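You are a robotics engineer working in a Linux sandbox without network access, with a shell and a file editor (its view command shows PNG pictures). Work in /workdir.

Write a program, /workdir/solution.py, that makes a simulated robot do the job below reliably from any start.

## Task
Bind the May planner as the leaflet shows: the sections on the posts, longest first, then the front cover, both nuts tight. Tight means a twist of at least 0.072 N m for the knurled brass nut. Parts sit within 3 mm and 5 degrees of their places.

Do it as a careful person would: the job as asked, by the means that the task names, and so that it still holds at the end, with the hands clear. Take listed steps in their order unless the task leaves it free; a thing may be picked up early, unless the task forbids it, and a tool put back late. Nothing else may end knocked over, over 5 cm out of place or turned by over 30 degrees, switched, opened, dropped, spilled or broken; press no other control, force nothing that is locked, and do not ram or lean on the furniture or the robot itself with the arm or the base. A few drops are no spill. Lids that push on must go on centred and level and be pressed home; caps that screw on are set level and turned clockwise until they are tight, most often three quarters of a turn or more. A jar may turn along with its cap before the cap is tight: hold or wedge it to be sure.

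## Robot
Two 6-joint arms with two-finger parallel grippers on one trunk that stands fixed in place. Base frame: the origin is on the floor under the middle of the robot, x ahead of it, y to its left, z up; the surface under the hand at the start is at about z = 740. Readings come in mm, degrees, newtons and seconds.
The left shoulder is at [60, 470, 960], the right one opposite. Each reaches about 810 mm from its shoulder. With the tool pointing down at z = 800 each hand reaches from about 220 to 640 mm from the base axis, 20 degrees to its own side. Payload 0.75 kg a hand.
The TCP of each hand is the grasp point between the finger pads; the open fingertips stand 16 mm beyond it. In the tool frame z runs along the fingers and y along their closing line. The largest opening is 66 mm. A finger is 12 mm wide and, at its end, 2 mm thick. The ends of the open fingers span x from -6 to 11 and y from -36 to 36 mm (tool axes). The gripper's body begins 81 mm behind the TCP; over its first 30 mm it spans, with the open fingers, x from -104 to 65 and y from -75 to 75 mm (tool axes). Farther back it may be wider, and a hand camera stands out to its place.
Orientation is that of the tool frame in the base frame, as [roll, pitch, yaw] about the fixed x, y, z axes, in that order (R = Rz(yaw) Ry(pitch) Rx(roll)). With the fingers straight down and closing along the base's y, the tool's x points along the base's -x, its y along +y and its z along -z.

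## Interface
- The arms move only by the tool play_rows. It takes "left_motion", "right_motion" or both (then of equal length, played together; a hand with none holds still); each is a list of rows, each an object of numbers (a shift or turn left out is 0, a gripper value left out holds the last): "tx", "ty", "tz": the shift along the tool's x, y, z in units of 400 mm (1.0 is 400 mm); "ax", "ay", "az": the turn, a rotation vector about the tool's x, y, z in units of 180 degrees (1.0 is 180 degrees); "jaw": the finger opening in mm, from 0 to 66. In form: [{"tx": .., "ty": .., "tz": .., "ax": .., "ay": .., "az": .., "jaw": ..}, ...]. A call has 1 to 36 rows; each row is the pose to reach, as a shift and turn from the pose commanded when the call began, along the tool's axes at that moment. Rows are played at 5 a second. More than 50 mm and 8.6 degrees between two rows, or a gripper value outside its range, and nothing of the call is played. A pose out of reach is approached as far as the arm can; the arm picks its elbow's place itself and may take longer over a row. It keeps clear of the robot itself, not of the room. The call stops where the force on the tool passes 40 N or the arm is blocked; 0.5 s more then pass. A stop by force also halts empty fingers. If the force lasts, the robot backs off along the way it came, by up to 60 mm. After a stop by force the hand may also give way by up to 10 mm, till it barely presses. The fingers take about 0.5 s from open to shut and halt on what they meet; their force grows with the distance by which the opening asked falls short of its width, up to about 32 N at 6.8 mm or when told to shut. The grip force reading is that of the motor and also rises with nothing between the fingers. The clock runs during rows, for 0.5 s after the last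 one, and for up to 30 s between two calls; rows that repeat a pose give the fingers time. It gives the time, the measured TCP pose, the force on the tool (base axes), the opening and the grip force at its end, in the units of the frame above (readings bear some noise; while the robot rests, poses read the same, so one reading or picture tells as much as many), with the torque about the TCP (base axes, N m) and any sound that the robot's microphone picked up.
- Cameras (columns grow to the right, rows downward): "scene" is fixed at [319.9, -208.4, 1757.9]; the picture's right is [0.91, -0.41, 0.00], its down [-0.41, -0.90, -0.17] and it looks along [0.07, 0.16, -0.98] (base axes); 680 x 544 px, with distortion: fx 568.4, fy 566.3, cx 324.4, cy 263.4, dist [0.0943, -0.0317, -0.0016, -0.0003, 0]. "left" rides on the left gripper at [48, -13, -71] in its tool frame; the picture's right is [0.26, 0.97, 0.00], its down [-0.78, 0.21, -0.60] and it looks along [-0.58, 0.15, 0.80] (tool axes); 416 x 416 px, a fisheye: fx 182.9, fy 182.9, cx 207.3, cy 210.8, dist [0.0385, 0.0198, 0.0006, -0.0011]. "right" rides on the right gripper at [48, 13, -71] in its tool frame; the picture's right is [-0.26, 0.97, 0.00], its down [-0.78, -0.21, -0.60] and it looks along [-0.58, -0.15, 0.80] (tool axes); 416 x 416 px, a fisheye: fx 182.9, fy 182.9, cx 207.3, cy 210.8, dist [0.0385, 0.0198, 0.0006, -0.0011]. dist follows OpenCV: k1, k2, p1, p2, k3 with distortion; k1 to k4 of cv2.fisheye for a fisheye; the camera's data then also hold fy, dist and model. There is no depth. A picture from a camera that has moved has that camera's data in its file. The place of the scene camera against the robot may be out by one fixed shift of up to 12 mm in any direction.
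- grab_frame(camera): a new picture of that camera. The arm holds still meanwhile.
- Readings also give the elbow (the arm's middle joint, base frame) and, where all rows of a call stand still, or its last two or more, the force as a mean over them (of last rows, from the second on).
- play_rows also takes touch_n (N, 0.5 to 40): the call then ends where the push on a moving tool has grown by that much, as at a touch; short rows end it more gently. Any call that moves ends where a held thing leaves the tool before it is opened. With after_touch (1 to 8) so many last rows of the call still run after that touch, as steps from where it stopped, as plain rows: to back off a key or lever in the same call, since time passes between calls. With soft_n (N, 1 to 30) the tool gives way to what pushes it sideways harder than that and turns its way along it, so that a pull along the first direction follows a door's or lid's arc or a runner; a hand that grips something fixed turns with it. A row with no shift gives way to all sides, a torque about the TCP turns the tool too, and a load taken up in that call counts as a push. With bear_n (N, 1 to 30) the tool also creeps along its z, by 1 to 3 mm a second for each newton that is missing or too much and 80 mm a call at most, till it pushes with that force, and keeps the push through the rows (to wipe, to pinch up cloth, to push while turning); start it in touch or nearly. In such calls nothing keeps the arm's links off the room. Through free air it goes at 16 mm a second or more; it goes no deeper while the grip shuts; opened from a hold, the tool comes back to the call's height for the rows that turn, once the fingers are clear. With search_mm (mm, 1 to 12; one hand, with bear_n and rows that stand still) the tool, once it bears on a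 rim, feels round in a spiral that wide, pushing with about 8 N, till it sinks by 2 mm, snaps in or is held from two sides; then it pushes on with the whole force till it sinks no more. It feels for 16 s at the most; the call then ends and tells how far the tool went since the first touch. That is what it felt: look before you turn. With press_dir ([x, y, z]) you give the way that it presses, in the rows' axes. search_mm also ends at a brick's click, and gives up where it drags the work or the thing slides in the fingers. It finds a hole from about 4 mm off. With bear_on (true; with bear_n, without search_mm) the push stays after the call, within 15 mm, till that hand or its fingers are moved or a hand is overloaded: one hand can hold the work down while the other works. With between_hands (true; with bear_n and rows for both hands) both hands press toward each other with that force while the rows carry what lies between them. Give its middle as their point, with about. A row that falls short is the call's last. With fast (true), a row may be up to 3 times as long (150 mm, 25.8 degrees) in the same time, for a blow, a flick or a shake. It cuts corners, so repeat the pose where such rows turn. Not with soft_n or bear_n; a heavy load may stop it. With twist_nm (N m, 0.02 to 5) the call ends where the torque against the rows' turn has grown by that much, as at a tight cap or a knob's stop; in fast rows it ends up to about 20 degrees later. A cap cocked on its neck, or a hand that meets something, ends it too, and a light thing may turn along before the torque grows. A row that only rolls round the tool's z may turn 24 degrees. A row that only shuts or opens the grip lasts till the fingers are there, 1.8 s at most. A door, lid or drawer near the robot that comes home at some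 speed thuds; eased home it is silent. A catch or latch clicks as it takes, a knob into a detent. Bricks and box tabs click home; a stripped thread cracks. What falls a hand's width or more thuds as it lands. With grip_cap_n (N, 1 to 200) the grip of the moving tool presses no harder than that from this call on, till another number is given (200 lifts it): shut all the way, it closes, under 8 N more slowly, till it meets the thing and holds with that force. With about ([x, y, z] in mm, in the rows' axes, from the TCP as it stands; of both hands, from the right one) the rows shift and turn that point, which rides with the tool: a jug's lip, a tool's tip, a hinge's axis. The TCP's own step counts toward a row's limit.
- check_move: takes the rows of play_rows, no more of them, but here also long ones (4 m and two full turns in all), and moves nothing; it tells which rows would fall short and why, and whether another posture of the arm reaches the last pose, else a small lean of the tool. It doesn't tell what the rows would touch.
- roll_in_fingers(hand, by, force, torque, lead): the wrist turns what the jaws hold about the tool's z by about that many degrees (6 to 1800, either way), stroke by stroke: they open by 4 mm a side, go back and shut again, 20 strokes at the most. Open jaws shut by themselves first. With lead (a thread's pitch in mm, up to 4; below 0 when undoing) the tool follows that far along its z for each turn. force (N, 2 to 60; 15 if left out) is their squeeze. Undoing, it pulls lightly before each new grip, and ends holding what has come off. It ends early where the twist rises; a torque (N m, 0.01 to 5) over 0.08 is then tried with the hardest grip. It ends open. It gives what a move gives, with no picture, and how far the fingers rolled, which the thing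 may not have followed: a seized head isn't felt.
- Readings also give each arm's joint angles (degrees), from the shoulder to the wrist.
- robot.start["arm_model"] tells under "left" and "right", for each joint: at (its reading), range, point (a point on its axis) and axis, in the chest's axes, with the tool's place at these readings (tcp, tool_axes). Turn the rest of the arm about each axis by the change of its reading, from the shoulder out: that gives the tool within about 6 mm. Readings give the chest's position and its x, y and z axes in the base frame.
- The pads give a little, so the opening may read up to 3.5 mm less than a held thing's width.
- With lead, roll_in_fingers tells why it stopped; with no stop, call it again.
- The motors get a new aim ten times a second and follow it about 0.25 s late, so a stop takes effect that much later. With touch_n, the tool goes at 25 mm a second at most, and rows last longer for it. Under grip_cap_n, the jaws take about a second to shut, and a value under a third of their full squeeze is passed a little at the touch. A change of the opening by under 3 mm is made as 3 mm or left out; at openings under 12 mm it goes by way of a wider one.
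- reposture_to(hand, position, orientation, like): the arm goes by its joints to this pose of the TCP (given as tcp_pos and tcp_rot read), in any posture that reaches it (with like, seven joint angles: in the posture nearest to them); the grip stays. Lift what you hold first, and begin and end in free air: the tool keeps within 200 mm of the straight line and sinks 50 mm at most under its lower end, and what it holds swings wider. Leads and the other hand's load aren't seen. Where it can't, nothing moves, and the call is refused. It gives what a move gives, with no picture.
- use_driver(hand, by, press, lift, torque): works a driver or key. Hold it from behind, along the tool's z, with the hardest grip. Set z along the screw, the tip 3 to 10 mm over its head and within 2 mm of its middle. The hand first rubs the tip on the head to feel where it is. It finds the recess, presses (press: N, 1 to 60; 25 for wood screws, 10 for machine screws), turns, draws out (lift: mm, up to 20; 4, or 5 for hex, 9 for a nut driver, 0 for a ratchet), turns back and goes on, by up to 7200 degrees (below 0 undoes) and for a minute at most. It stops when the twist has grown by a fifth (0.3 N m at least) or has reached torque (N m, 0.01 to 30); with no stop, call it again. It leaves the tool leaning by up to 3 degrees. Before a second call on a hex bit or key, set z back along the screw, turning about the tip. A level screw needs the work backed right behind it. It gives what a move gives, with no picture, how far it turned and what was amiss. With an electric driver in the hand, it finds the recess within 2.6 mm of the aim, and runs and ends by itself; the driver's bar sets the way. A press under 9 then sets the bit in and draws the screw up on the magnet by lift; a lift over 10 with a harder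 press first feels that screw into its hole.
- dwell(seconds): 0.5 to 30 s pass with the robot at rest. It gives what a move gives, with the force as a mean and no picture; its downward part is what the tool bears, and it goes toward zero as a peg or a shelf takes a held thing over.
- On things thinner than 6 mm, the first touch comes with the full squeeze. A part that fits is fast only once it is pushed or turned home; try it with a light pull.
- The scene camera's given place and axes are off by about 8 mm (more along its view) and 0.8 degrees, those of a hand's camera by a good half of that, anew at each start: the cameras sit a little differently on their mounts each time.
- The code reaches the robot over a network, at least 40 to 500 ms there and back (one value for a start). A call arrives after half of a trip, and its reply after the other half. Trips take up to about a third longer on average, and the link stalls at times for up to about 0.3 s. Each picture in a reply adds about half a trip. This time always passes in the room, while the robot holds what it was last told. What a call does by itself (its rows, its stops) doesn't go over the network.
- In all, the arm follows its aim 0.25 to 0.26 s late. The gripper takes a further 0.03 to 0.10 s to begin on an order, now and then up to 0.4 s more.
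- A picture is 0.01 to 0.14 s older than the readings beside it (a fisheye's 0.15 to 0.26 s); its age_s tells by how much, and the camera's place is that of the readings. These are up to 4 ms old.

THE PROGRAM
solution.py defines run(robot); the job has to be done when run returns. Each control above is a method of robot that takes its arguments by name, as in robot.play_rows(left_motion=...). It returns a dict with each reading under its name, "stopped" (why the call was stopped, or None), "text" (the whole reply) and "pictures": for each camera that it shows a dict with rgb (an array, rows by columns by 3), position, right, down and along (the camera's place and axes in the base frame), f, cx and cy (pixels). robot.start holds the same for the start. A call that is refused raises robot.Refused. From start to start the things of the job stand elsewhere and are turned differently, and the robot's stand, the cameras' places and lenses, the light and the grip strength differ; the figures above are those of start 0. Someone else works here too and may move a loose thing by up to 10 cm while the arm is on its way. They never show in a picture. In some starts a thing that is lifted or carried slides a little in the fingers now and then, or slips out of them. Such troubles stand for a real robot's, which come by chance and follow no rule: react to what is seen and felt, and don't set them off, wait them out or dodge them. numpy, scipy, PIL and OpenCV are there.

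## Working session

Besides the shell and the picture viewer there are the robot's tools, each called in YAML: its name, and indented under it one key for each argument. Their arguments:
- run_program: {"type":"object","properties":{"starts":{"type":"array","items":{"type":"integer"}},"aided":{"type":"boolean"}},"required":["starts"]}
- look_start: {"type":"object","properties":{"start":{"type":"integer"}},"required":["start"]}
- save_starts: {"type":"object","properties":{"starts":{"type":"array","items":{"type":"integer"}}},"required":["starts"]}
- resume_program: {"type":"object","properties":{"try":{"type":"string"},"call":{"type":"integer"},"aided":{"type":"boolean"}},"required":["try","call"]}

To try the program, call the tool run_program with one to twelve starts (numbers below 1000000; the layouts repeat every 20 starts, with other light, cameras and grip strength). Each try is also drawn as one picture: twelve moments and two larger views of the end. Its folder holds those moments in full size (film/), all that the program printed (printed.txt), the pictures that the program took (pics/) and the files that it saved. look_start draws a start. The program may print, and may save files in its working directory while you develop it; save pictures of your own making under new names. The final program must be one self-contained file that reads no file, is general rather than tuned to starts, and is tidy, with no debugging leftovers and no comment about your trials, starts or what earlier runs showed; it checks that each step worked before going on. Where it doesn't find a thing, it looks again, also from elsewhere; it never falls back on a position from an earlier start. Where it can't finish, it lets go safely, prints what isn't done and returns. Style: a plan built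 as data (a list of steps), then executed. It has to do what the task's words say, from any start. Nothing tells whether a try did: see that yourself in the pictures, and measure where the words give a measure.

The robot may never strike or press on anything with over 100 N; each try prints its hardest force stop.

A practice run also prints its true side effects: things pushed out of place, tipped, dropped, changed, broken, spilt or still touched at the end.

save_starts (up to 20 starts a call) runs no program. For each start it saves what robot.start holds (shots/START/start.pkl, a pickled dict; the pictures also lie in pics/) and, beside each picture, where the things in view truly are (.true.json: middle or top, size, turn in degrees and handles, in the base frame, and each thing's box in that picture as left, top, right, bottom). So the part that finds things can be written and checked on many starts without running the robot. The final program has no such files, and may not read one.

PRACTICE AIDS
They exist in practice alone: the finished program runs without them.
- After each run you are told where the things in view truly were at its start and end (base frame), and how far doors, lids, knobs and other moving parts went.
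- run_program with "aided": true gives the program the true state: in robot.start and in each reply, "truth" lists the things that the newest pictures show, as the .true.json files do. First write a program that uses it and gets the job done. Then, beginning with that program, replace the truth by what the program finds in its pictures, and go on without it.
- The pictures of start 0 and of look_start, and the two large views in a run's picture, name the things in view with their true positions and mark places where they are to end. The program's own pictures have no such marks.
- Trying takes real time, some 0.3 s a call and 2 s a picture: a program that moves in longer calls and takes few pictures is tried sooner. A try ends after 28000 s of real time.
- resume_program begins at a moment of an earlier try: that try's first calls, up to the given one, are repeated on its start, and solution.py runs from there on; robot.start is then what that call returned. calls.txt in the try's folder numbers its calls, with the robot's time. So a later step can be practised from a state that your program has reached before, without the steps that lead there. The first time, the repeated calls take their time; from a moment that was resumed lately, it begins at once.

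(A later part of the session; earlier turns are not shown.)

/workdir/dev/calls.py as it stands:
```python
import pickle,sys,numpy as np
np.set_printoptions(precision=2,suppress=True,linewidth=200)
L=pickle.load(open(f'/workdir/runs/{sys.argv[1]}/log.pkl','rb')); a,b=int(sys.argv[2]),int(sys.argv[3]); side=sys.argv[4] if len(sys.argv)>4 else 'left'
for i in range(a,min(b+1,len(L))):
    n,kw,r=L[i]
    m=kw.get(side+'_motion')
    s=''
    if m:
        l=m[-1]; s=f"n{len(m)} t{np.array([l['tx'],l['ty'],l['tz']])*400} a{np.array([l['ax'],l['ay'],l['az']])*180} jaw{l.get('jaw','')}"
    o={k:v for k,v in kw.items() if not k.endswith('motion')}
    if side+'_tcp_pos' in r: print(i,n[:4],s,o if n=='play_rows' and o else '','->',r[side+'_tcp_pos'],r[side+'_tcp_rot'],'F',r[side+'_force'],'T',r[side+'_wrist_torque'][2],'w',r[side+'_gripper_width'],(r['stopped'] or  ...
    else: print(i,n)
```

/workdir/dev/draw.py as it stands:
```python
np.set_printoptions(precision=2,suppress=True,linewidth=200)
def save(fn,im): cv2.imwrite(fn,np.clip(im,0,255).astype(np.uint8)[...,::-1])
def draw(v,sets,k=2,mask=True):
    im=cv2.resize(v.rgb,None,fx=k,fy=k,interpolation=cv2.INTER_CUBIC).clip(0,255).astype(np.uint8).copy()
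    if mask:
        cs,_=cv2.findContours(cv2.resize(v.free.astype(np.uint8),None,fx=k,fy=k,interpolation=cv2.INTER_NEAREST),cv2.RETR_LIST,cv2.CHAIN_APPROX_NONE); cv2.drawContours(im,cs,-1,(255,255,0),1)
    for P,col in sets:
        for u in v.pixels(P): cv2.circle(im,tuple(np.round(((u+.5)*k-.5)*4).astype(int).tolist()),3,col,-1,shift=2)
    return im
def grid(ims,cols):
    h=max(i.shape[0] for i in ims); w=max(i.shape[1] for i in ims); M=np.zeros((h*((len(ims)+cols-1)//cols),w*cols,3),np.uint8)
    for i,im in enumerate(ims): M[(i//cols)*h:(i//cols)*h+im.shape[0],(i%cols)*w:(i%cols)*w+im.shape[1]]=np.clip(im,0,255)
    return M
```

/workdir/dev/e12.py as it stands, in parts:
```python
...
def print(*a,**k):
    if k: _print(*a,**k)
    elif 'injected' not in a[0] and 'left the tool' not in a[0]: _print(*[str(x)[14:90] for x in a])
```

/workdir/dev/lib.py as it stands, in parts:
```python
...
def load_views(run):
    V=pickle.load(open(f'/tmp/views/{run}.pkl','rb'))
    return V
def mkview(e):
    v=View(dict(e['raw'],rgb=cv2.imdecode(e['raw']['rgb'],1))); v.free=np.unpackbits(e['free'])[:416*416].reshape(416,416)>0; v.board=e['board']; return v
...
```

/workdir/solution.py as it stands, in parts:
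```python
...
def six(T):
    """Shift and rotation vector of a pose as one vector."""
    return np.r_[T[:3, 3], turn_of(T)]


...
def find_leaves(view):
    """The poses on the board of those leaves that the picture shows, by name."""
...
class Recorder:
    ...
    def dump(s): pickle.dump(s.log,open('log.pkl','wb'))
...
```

```bash
cd /workdir && python dev/calls.py 031_start102 684 703 left | cut -c1-210; python - <<'E'
import glob,re,numpy as np
np.set_printoptions(precision=1,suppress=True,linewidth=200)
for f in sorted(glob.glob('/workdir/runs/031_*/dbg.txt')):
    cur=[];out=[]
    for l in open(f):
        if 'step screw' in l or 'step slide' in l:
            if cur: out.append(cur)
            cur=[]
        if '] stroke' in l:
            m=re.findall(r'\[([^\]]*)\]',l); cur.append(np.array(m[2].split(),float))
    for n,c in enumerate(out):
        c=np.array(c)-(68,(86,12)[n],0); print(f[18:26],n,'x',c[:,0],'y',c[:,1],'z',c[:,2].round(0))
E
```

```text
684 play n3 t[-0.18 -0.    1.49] a[ 0.   -0.04  0.12] jaw  -> [474.7, 90.5, 818.1] [179.9, -1.6, 178.4] F [-0.5, 0.1, 1.2] T -0.03 w 15.1 
685 play n3 t[-0.05  0.16  1.5 ] a[-0.04 -0.01  0.06] jaw  -> [474.6, 90.6, 816.9] [179.9, -1.6, 178.4] F [-1.9, 0.5, 5.2] T -0.01 w 15.1 
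686 play n3 t[-0.1   0.11  1.49] a[-0.03 -0.02  0.06] jaw  -> [474.7, 90.5, 816.8] [179.9, -1.6, 178.4] F [-3.3, 2.7, 7.2] T -0.03 w 15.1 
687 play n2 t[1.9  1.77 6.66] a[-0.52  0.61 -0.01] jaw  -> [474.7, 90.5, 816.8] [179.8, -1.6, 178.4] F [-3.7, 3.5, 9.3] T 0.03 w 15.1 
688 play n10 t[0. 0. 0.] a[ -0.     0.   175.27] jaw  -> [470.6, 89.9, 813.8] [-179.4, 2.0, 2.9] F [-3.4, 1.4, 10.3] T 0.07 w 15.0 
689 play n2 t[  3.27   3.62 -13.36] a[-1.14  1.12  0.02] jaw  -> [470.8, 89.9, 813.8] [-179.5, 2.0, 2.9] F [-4.8, 2.8, 3.7] T 0.02 w 15.0 
690 play n6 t[0. 0. 0.] a[0. 0. 0.] jaw30.0  -> [470.7, 89.7, 813.7] [-179.5, 2.0, 2.9] F [-1.3, 1.8, 0.6] T 0.01 w 30.0 
691 play n15 t[0. 0. 0.] a[ 0.    0.   90.01] jaw  -> [474.0, 90.0, 814.5] [178.4, 0.1, -87.7] F [0.3, 1.0, -0.6] T -0.05 w 30.0 
692 play n2 t[ 0.54 -0.47 -3.  ] a[0.21 0.21 0.  ] jaw  -> [474.9, 90.0, 814.8] [178.5, 0.2, -87.1] F [-1.0, 0.4, -0.9] T 0.02 w 30.0 
693 play n2 t[ 0.54 -0.47 -2.99] a[0.21 0.21 0.  ] jaw  -> [474.6, 90.6, 816.6] [178.4, 0.3, -87.1] F [-2.0, 1.6, -0.4] T 0.04 w 30.0 
694 play n2 t[ 0.54 -0.47 -2.99] a[0.21 0.21 0.  ] jaw  -> [475.1, 89.9, 817.5] [178.5, 0.2, -87.1] F [-1.6, 2.0, -0.9] T -0.03 w 30.1 
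695 play n2 t[ 0.54 -0.47 -2.98] a[0.21 0.21 0.  ] jaw  -> [475.5, 89.9, 817.7] [178.6, 0.2, -87.1] F [0.3, -0.7, -1.2] T 0.01 w 30.1 
696 play n2 t[ 0.54 -0.47 -2.98] a[0.21 0.21 0.  ] jaw  -> [476.0, 89.3, 817.9] [178.8, 0.0, -87.1] F [1.8, -3.6, -1.4] T -0.05 w 30.3 
697 play n2 t[ 0.54 -0.47 -2.98] a[0.21 0.21 0.  ] jaw  -> [475.3, 89.5, 818.1] [178.6, 0.1, -87.0] F [1.3, -1.3, -1.9] T 0.05 w 30.1 
698 play n2 t[ 0.54 -0.47 -2.98] a[0.21 0.21 0.  ] jaw  -> [475.4, 89.6, 821.0] [178.6, 0.0, -87.1] F [-0.8, -0.1, -1.2] T 0.01 w 30.1 
699 play n2 t[-0.53 -1.16 -0.  ] a[ 0.33 -0.15  0.02] jaw  -> [476.4, 89.3, 821.5] [178.9, 0.0, -87.1] F [0.1, -1.3, -1.7] T 0.01 w 30.3 
700 play n6 t[0. 0. 0.] a[0. 0. 0.] jaw0.0 {'grip_cap_n': 21} -> [477.4, 88.9, 822.4] [179.3, -0.3, -87.1] F [2.1, -3.2, 0.6] T -0.02 w 15.4 
701 play n2 t[-3.93  3.71 13.39] a[-1.15 -1.16 -0.02] jaw  -> [477.2, 89.0, 822.4] [179.4, -0.4, -87.1] F [2.3, -3.7, 4.2] T 0.01 w 15.4 
702 play n15 t[0. 0. 0.] a[ -0.    -0.   -90.18] jaw  -> [478.9, 90.6, 826.0] [179.6, 0.5, 3.7] F [-1.4, -0.6, 2.1] T 0.04 w 13.5 
703 play n2 t[  3.44   3.68 -13.55] a[-1.16  1.15  0.02] jaw  -> [480.2, 90.2, 828.8] [179.5, 0.2, 3.3] F [2.1, -1.4, 0.5] T 0.02 w 0.0 stopped in row 2 (left hand): the held thing left the tool; the commanded 
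start100 0 x [ 7.1  3.2  1.4  1.7  0.7  0.2 -0.1 -0.9] y [-0.3 -0.2  0.2  0.4  0.3  0.4  0.2  0.2] z [61. 52. 53. 54. 55. 53. 51. 50.]
start100 1 x [ 8.8  4.8  3.3  2.8  2.5  1.8 -0.4 -0.3] y [-0.7 -0.3 -0.4 -0.5 -0.4  0.3  0.2  0.6] z [61. 58. 51. 49. 49. 51. 53. 53.]
start101 0 x [ 9.8  8.9  5.8  3.8  1.4 -0.2 -0.9 -0.9] y [-0.3 -0.2 -0.7 -0.5 -0.3 -0.4 -0.4 -0.3] z [61. 57. 50. 54. 56. 52. 50. 49.]
start101 1 x [8.6 5.  2.7 0.7 1.  1.1 0.4 0.5] y [-0.5 -0.8 -0.8 -0.7 -0.5 -0.5 -0.6 -0.4] z [61. 52. 56. 53. 51. 50. 50. 50.]
start102 0 x [10.6  7.4 -4.  -2.4 -2.5 -3.2 -0.9 -1.6] y [ 0.1  0.3 -1.3 -1.1 -1.1 -1.2 -0.7 -1. ] z [61. 56. 53. 56. 53. 50. 53. 49.]
start102 1 x [ 9.  11.1 -2.3 -2.  -1.8 -1.4 -1.9 -1.1] y [-0.3 -0.3 -0.6  0.1  0.   0.2  0.3  0. ] z [60. 61. 50. 55. 52. 50. 55. 50.]
start104 0 x [ 6.8  3.6  0.4  1.5  0.1 -0.2  0.3  0.3] y [-0.5  0.1 -0.1 -0.   0.3  0.3  0.7  0.6] z [59. 53. 54. 57. 51. 52. 53. 51.]
start104 1 x [9.1 4.9 1.6 1.2 0.9 1.2 2.  1.6 4.1] y [-0.2 -0.3 -1.6 -1.  -1.1 -0.7 -0.3 -0.6 -0.7] z [61. 55. 50. 53. 55. 50. 53. 52. 49.]
start105 0 x [ 5.4  4.1  1.1 -0.3 -0.6 -1.2 -0.3 -0.9] y [ 0.   0.1 -0.3 -0.7  0.1 -0.3  0.4 -0. ] z [60. 54. 56. 50. 53. 49. 49. 51.]
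start105 1 x [ 3.3  1.4 -0.6 -1.5 -0.1 -1.5 -1.3 -1.7] y [-0.4  0.3 -0.1  0.3  0.1 -0.2  0.3 -0.1] z [60. 57. 52. 53. 54. 51. 49. 49.]
start106 0 x [8.8 7.7 7.  0.1 2.1 2.5 2.3 1.8 1.8] y [ 0.1  0.3 -0.2 -5.  -4.2 -4.2 -4.2 -4.4 -3.8] z [60. 53. 54. 56. 50. 53. 53. 49. 51.]
start106 1 x [10.3 -0.5 -0.5 -0.4  1.6  1.2  1.3  5.5] y [-0.4 -0.4  0.4  0.2  0.4  0.4  0.5  0.9] z [62. 52. 54. 55. 55. 51. 50. 49.]
start107 0 x [7.9 5.7 2.9 2.  1.2 0.6 0.6 0.3] y [ 0.  -0.  -0.3 -0.   0.1  0.1  0.4  0.6] z [61. 57. 50. 53. 51. 50. 50. 49.]
start107 1 x [ 5.8  2.1  1.8  0.8 -0.9 -0.2 -0.1 -1. ] y [-0.4 -0.3  0.4  0.4  0.5  0.7  0.2  0.8] z [61. 50. 55. 56. 54. 52. 55. 48.]
start108 0 x [ 5.2  1.9  0.9  0.4  0.  -0.6 -0.7 -1.9] y [-0.7 -0.2 -0.1 -0.1  0.2  0.6  0.6  0.7] z [61. 55. 53. 52. 51. 50. 50. 51.]
start108 1 x [6.5 4.5 2.6 1.3 0.6 0.4 0.6 0.5] y [-0.6 -0.5 -0.3  0.1  0.4  0.2  0.5  0.3] z [62. 56. 51. 52. 55. 50. 51. 53.]
start109 0 x [ 8.1  5.3  3.6  1.9  1.2 -0.7 -0.2 -1.5] y [-0.3 -0.2 -0.4  0.  -0.1  0.2  0.3  0.4] z [60. 55. 56. 51. 50. 50. 51. 51.]
start109 1 x [ 4.4  2.5  0.3  0.5 -0.6 -0.2 -0.2 -1. ] y [-0.7  0.4  0.1  0.4  0.4  0.3  0.5  0.3] z [62. 57. 54. 52. 51. 50. 52. 51.]
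start110 0 x [ 6.7  4.3  0.8  0.4  0.3  0.3 -0.8 -0. ] y [-0.  -0.2 -0.5 -0.1 -0.2  0.2  0.3  0.7] z [60. 54. 57. 53. 51. 50. 49. 49.]
start110 1 x [ 7.   3.3  0.8  1.8  0.5 -1.3 -1.5 -0.9] y [0.1 0.2 0.2 0.1 0.2 0.2 0.1 0.3] z [62. 56. 56. 55. 53. 51. 49. 51.]
start111 0 x [3.5 2.2 1.  0.1 0.7 0.5 1.1 0.2] y [-0.9  0.5 -0.1 -0.5 -0.2  0.1  0.2  0.2] z [61. 54. 55. 55. 54. 53. 52. 51.]
start111 1 x [ 4.5  1.6 -0.2  1.   0.8  1.   0.4  0.2] y [-1.  -0.5  0.3  0.1 -0.1 -0.1  0.4  0.3] z [61. 51. 53. 56. 51. 50. 49. 50.]
```

```bash
cd /workdir && cat dev/replay.py dev/views.py dev/lib.py | head -90; sed -n '/step put the pink/,$p' runs/031_start103/dbg.txt | cut -c1-130 | grep -v "  low" | head -44
```

```text
# usage: replay.py RUN [pics cols scale]: replays offline with the run's own solution.py (env NEW=1: with src), writes /tmp/dbg.txt and /tmp/m.png
import os,sys; os.environ['DBG']='/tmp/dbg.txt'
def boot(name):
    if os.environ.get('NEW'):
        exec(open('/workdir/dev/lib.py').read(),globals()); exec(compile(open('/workdir/dev/trace.py').read(),'trace','exec'),globals())
        if os.environ.get('EXP'): exec(open(os.environ['EXP']).read(),globals())
    else:
        exec(compile(open(f'/workdir/runs/{name}/solution.py').read(),'solution','exec'),globals()); exec(open('/workdir/dev/draw.py').read(),globals())
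    np.set_printoptions(precision=2,suppress=True,linewidth=200)
def replay(name):
    os.makedirs('/tmp/snaps',exist_ok=True); STATE['dir']='/tmp/snaps'
    try: _run(Recorder(None,load_log(f'/workdir/runs/{name}/log.pkl'))); snap()
    except SystemExit as e: P(e)
def show(pics,cols=4,k=1,out='/tmp/m.png'):
    ims=[]
    for n in pics:
        sh=[s for s in SHOTS if s[1]==n]
        if not sh: continue
        im=draw(sh[0][2],[(s[3],(255,0,0) if s[0]=='track' else (0,0,255)) for s in sh],k,False); cv2.putText(im,str(n),(5,20),0,.7,(255,255,255),2); ims.append(im)
    save(out,grid(ims,cols))
if __name__=='__main__':
    if os.path.exists('/tmp/m.png'): os.remove('/tmp/m.png')
    boot(sys.argv[1]); replay(sys.argv[1])
    if len(sys.argv)>2: show(eval(sys.argv[2]),int(sys.argv[3]),int(sys.argv[4]))
# dumps the views of a run with their board poses: views.py RUN -> /tmp/views/RUN.pkl
import os,sys; name=sys.argv[1]; os.environ['DBG']=f'/tmp/views/{name}.txt'
exec(compile(open(f'/workdir/runs/{name}/solution.py').read(),'solution','exec'),globals())
SHOTS=__import__('collections').deque(maxlen=0); OUT={}; _T=TRACE; LAST={}
_vi=View.__init__
def vi(self,p): _vi(self,p); self.raw=dict(p,rgb=cv2.imencode('.png',p['rgb'])[1])
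View.__init__=vi
def TRACE(tag,*a):
    _T(tag,*a)
    if tag in('track','leaf','held','seated','nutfit'):
        arm,view,fit=a[:3]; job=STATE['job']
        e=OUT.setdefault(STATE['pics'] if tag!='track' else STATE['pics'],{}) if False else OUT.setdefault(id(view.raw),dict(raw=view.raw,n=STATE['pics'],side=arm.side,free=np.packbits(view.free),fits=[],board=view.board,leaves={k:l.T for k,l in job.leaves.items()},stack=[l.name for l in job.stack],mount=arm.mount,jaw=arm.jaw,step=STATE['done']))
        e['fits'].append((tag,fit.T,fit.used,fit.seen,len(a[3])))
        if tag=='track' and fit.used>=35 and fit.share>0.5: e['board']=fit.T
os.makedirs(f'/tmp/views/s_{name}',exist_ok=True); STATE['dir']=f'/tmp/views/s_{name}'
try: _run(Recorder(None,load_log(f'/workdir/runs/{name}/log.pkl')))
except SystemExit as e: print(e)
pickle.dump(list(OUT.values()),open(f'/tmp/views/{name}.pkl','wb'))
import glob,pickle,os,sys,json
for _f in sorted(glob.glob('/workdir/src/*.py')): exec(compile(open(_f).read(),_f,'exec'))
exec(open('/workdir/dev/draw.py').read())
def TRACE(*a): pass
def load_views(run):
    V=pickle.load(open(f'/tmp/views/{run}.pkl','rb'))
    return V
def mkview(e):
    v=View(dict(e['raw'],rgb=cv2.imdecode(e['raw']['rgb'],1))); v.free=np.unpackbits(e['free'])[:416*416].reshape(416,416)>0; v.board=e['board']; return v
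RUNS=[os.path.basename(f)[:-4] for f in sorted(glob.glob('/tmp/views/*.pkl'))]
[318/60] step put the pink section on the posts
[320/61] leaf right 159/160 0.28 inn [ 0.5  1.8 -0.7  2.5  1.4  0.3] sig [0.  0.1 0.1 0.3 0.5 0.1]
[322/62] leaf right 152/154 0.22 inn [-0.7  0.  -0.3  0.1 -0.2  0.3] sig [0.  0.1 0.1 0.2 0.3 0. ]
[328/62] short -0.7437339467706483 [ -41.98 -191.91   18.31    1.39    1.82    1.13]
[329/62] grip 54.0 [  -0.6  -68.7    8.9 -116.8 -117.4  -19.3]
[332/62] SETBACK stopped in row 18 (right hand): the held thing left the tool; the commanded pose is now the measured one
[341/64] track left 143/158 0.10 at [ -0. 372. 178.] inn [-3.9  0.6  4.6 -0.   0.1  0. ] sig [0.5 0.2 0.2]
[341/64] track right 130/147 0.18 at [   1. -376.  175.] inn [-3.4  0.2  4.2 -0.1  0.   0.1] sig [0.5 0.3 0.2]
[341/64] board [404.1 -40.4 744.5   0.    0.   -0. ]
[343/65] track left 236/246 0.13 at [ 13.  77. 146.] inn [ 0.6 -0.6 -0.  -0.1  0.1 -0. ] sig [0.2 0.1 0.1]
[344/65] fallen 98/118 0.28 [51. 37. 41.] [-0. -0.  0.] red section
[346/66] track right 223/237 0.15 at [ 14. -69. 155.] inn [ 1.   0.9  1.  -0.1 -0.3 -0.8] sig [0.2 0.1 0.1]
[347/66] fallen 123/143 0.17 [51. 36. 43.] [-1. -1. -0.] red section
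[349/67] track left 218/227 0.16 at [-44. 130. 149.] inn [-0.7 -0.2  0.1 -0.  -0.1  0.1] sig [0.3 0.1 0.1]
[350/67] fallen 123/142 0.23 [50. 38. 42.] [-0.  2. -0.] red section
[352/68] track right 182/198 0.13 at [ -41. -133.  151.] inn [-0.9  0.9 -0.  -0.1 -0.3 -0.4] sig [0.4 0.2 0.1]
[353/68] fallen 82/83 0.18 [50. 36. 43.] [0. 1. 0.] red section
[355/69] track left 141/156 0.10 at [  1. 371. 175.] inn [-0.  -0.1  0.2  0.   0.   0. ] sig [0.4 0.2 0.2]
[358/70] track right 136/153 0.19 at [   3. -376.  176.] inn [ 0.1 -0.2  0.1  0.1 -0.   0. ] sig [0.4 0.2 0.2]
[361/71] track left 215/230 0.11 at [ 88. 114. 126.] inn [-0.4 -1.2 -0.1 -0.1 -0.  -0.1] sig [0.1 0.1 0.1]
[362/71] fallen 124/146 0.25 [51. 38. 41.] [ 1. -1. -0.] red section
[364/72] track right 206/221 0.17 at [  86. -112.  131.] inn [-0.1 -0.3  0.3  0.1 -0.   0. ] sig [0.2 0.1 0.1]
[365/72] fallen 112/120 0.28 [52. 36. 42.] [-1.  0.  1.] red section
[367/73] track left 90/108 0.10 at [-89. 301. 135.] inn [0.3 1.5 0.7 0.  0.1 0.2] sig [1.2 0.5 0.8]
[370/74] track right 91/112 0.15 at [ -84. -296.  135.] inn [ 2.2  0.9  1.2 -0.4  0.1 -0.6] sig [1.1 0.5 0.7]
[373/75] track left 103/122 0.14 at [ 89. 301. 127.] inn [-0.9  0.9 -0.7  0.1 -0.2 -0. ] sig [0.3 0.4 0.4]
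[376/76] track right 114/134 0.19 at [  87. -303.  131.] inn [-1.9 -1.5  0.  -0.2 -0.4 -0.1] sig [0.4 0.5 0.5]
[379/77] track left 97/116 0.09 at [  1. 457. 151.] inn [-0.5 -3.3  0.5 -0.3 -0.3  0.1] sig [1.4 0.3 0.4]
[382/78] track right 100/118 0.17 at [   0. -446.  148.] inn [-0.8  1.9 -0.6 -0.1 -0.1 -0.2] sig [1.3 0.3 0.4]
[383/78] SETBACK the pink section isn't to be seen
[390/80] track left 136/152 0.10 at [  1. 381. 175.] inn [-3.9  0.5  4.3  0.   0.   0. ] sig [0.5 0.2 0.2]
[390/80] track right 129/145 0.16 at [  -0. -377.  174.] inn [-4.4  0.8  4.4 -0.  -0.  -0.1] sig [0.5 0.3 0.2]
[390/80] board [404.1 -40.4 744.5   0.    0.   -0. ]
[392/81] track left 240/249 0.13 at [ 15.  74. 147.] inn [ 0.  -0.1 -0.1  0.   0.   0. ] sig [0.1 0.1 0.1]
[393/81] fallen 97/117 0.20 [51. 37. 41.] [-0. -0.  0.] red section
[395/82] track right 200/216 0.14 at [ 16. -69. 156.] inn [ 0.1  0.2  0.1  0.  -0.  -0. ] sig [0.2 0.1 0.1]
[396/82] fallen 124/144 0.17 [51. 36. 43.] [-1. -1. -0.] red section
[398/83] track left 200/210 0.15 at [-43. 134. 147.] inn [ 0.  -0.1  0.1 -0.   0.   0. ] sig [0.3 0.1 0.1]
[399/83] fallen 121/142 0.27 [50. 38. 42.] [-1.  2. -0.] red section
[401/84] track right 181/196 0.13 at [ -40. -135.  150.] inn [-0.1 -0.1 -0.  -0.   0.   0. ] sig [0.3 0.1 0.1]
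[402/84] fallen 79/79 0.16 [50. 36. 42.] [-0.  1. -0.] red section
[404/85] track left 141/156 0.10 at [  1. 372. 176.] inn [-0.1  0.1  0.1 -0.  -0.  -0. ] sig [0.3 0.2 0.2]
[407/86] track right 138/155 0.19 at [   3. -376.  177.] inn [-0.2  0.2 -0.1 -0.  -0.  -0. ] sig [0.3 0.2 0.2]
[410/87] track left 210/225 0.10 at [ 87. 114. 124.] inn [ 0.1  0.1  0.3  0.   0.  -0. ] sig [0.1 0.1 0.1]
```

```bash
cd /workdir && cat dev/draw.py && ls runs/031_start103/pics | sed -n 60,72p && python - <<'E'
import cv2,glob,numpy as np
fs=sorted(f for f in glob.glob('/workdir/runs/031_start103/pics/*.png'))
print(len(fs),fs[:4])
import pickle
L=pickle.load(open('/workdir/runs/031_start103/log.pkl','rb'))
P=[cv2.imdecode(list(r['pictures'].values())[0]['rgb'],1)[...,::-1] for n,kw,r in L if n=='grab_frame']
cv2.imwrite('/tmp/m.png',np.vstack([np.hstack([P[i-1] for i in row]) for row in ((65,66,67),(68,71,72))]))
E
```

```text
np.set_printoptions(precision=2,suppress=True,linewidth=200)
def save(fn,im): cv2.imwrite(fn,np.clip(im,0,255).astype(np.uint8)[...,::-1])
def draw(v,sets,k=2,mask=True):
    im=cv2.resize(v.rgb,None,fx=k,fy=k,interpolation=cv2.INTER_CUBIC).clip(0,255).astype(np.uint8).copy()
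    if mask:
        cs,_=cv2.findContours(cv2.resize(v.free.astype(np.uint8),None,fx=k,fy=k,interpolation=cv2.INTER_NEAREST),cv2.RETR_LIST,cv2.CHAIN_APPROX_NONE); cv2.drawContours(im,cs,-1,(255,255,0),1)
    for P,col in sets:
        for u in v.pixels(P): cv2.circle(im,tuple(np.round(((u+.5)*k-.5)*4).astype(int).tolist()),3,col,-1,shift=2)
    return im
def grid(ims,cols):
    h=max(i.shape[0] for i in ims); w=max(i.shape[1] for i in ims); M=np.zeros((h*((len(ims)+cols-1)//cols),w*cols,3),np.uint8)
    for i,im in enumerate(ims): M[(i//cols)*h:(i//cols)*h+im.shape[0],(i%cols)*w:(i%cols)*w+im.shape[1]]=np.clip(im,0,255)
    return M
156_right.png
164_right.json
164_right.png
166_right.json
166_right.png
168_right.json
168_right.png
184_right.json
184_right.png
190_right.json
190_right.png
192_right.json
192_right.png
179 ['/workdir/runs/031_start103/pics/000_left.png', '/workdir/runs/031_start103/pics/000_right.png', '/workdir/runs/031_start103/pics/000_scene.png', '/workdir/runs/031_start103/pics/003_left.png']
```

View /tmp/m.png

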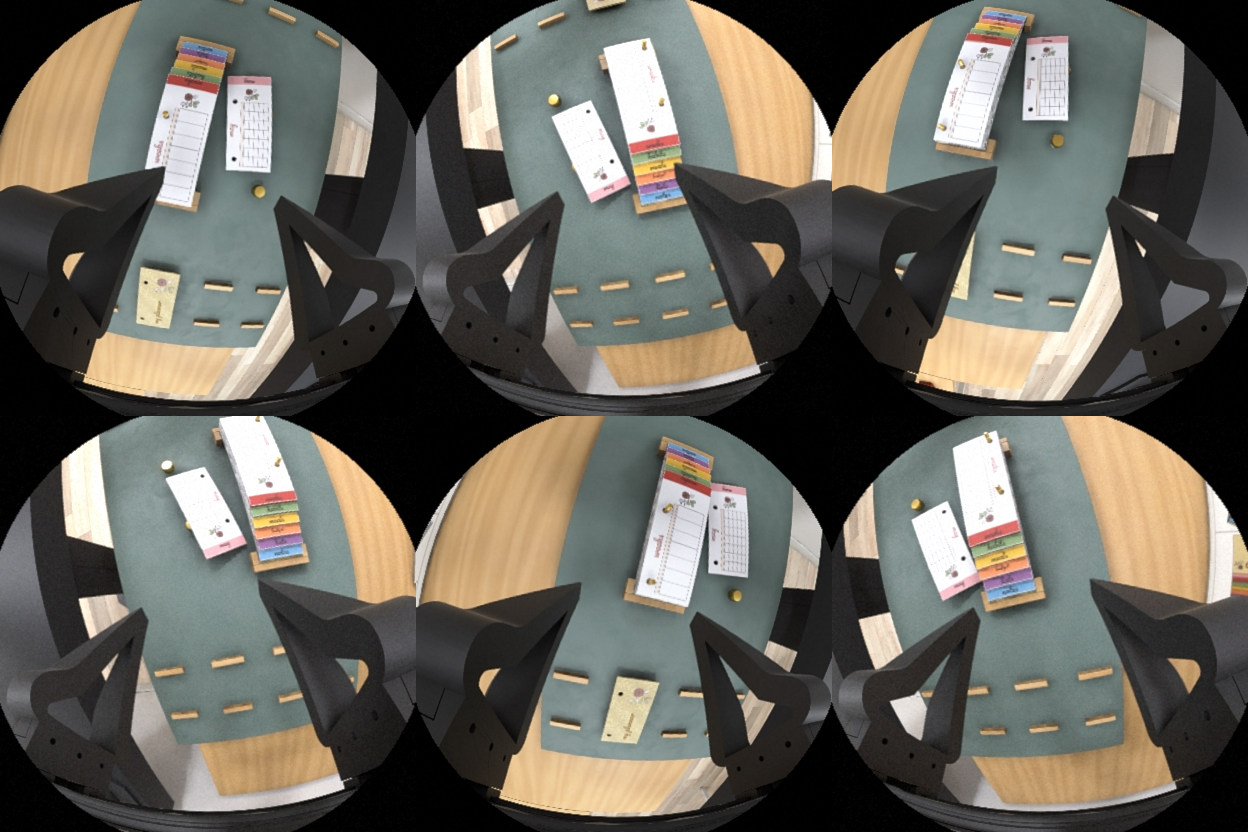

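```bash
cd /workdir && ls /tmp/views/*.pkl | wc -l && ls dev && python - <<'E'
import pickle
# keep only the first 400 calls to save time
L=pickle.load(open('/workdir/runs/031_start103/log.pkl','rb'))
import os,shutil
os.makedirs('/workdir/runs/031x_start103',exist_ok=True)
pickle.dump(L[:400],open('/workdir/runs/031x_start103/log.pkl','wb')); shutil.copy('/workdir/runs/031_start103/solution.py','/workdir/runs/031x_start103/')
E
time python dev/views.py 031x_start103 && cat > /tmp/t1.py <<'E'
exec(open('/workdir/dev/lib.py').read())
def TRACE(tag,*a):
    if tag=='head' and a[0].share>0.4: print('   ',tag,a[0].used,round(a[0].share,2),six(a[1]).round(0),a[2])
for e in load_views('031x_start103'):
    if e['n']>=63 and e['n']<=72:
        v=mkview(e); print(e['n'],e['side']); find_leaves(v)
E
python /tmp/t1.py
```

```text
43
base0.py
build.py
calls.py
draw.py
drops.sh
e1.py
e10.py
e11.py
e12.py
e13.py
e14.py
e2.py
e3.py
e4.py
e5.py
e6.py
e7.py
e8.py
ed.py
kin0.py
leads.py
lib.py
mont.py
nuts_014_start0.pkl
nuts_015_start0.pkl
nuts_016_start0.pkl
nuts_017_start0.pkl
nuts_018_start0.pkl
nuts_019_start7.pkl
pp.py
replay.py
slips.py
smoke.py
strokes.py
t1.py
t2.py
t_nut.py
tilts.py
trace.py
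views.py
vis0.py
Trying to put the pink section on the posts: stopped in row 18 (right hand): the held thing left the tool; the commanded pose is now the measured one
Trying to put the pink section on the posts: the pink section isn't to be seen
replay over
64 left
    head 124 0.98 [ 46. 311.  13.   0.  -0.  -0.] front cover
64 right
65 left
    head 114 0.9 [-34.  46.  22.   0.   1.  12.] pink section
    head 121 1.0 [ 46. 311.  13.  -0.  -0.  -0.] front cover
66 right
    head 108 0.85 [-36.  44.  18.  -0.   1.  12.] pink section
67 left
    head 123 0.99 [-38.  47.  14.   1.   2.  12.] pink section
68 right
    head 119 0.98 [-38.  46.  13.  -3.  15.  11.] pink section
69 left
    head 125 1.0 [ 46. 311.  14.   0.   0.  -0.] front cover
70 right
71 left
    head 121 1.0 [ 45. 312.  12.  -0.  -0.  -0.] front cover
    head 121 0.98 [51. 99. 40.  0. -1. -0.] red section
72 right
    head 124 0.99 [-37.  46.  13.  -2.  15.  12.] pink section
real	0m39.806s
user	0m39.440s
sys	0m0.657s
```

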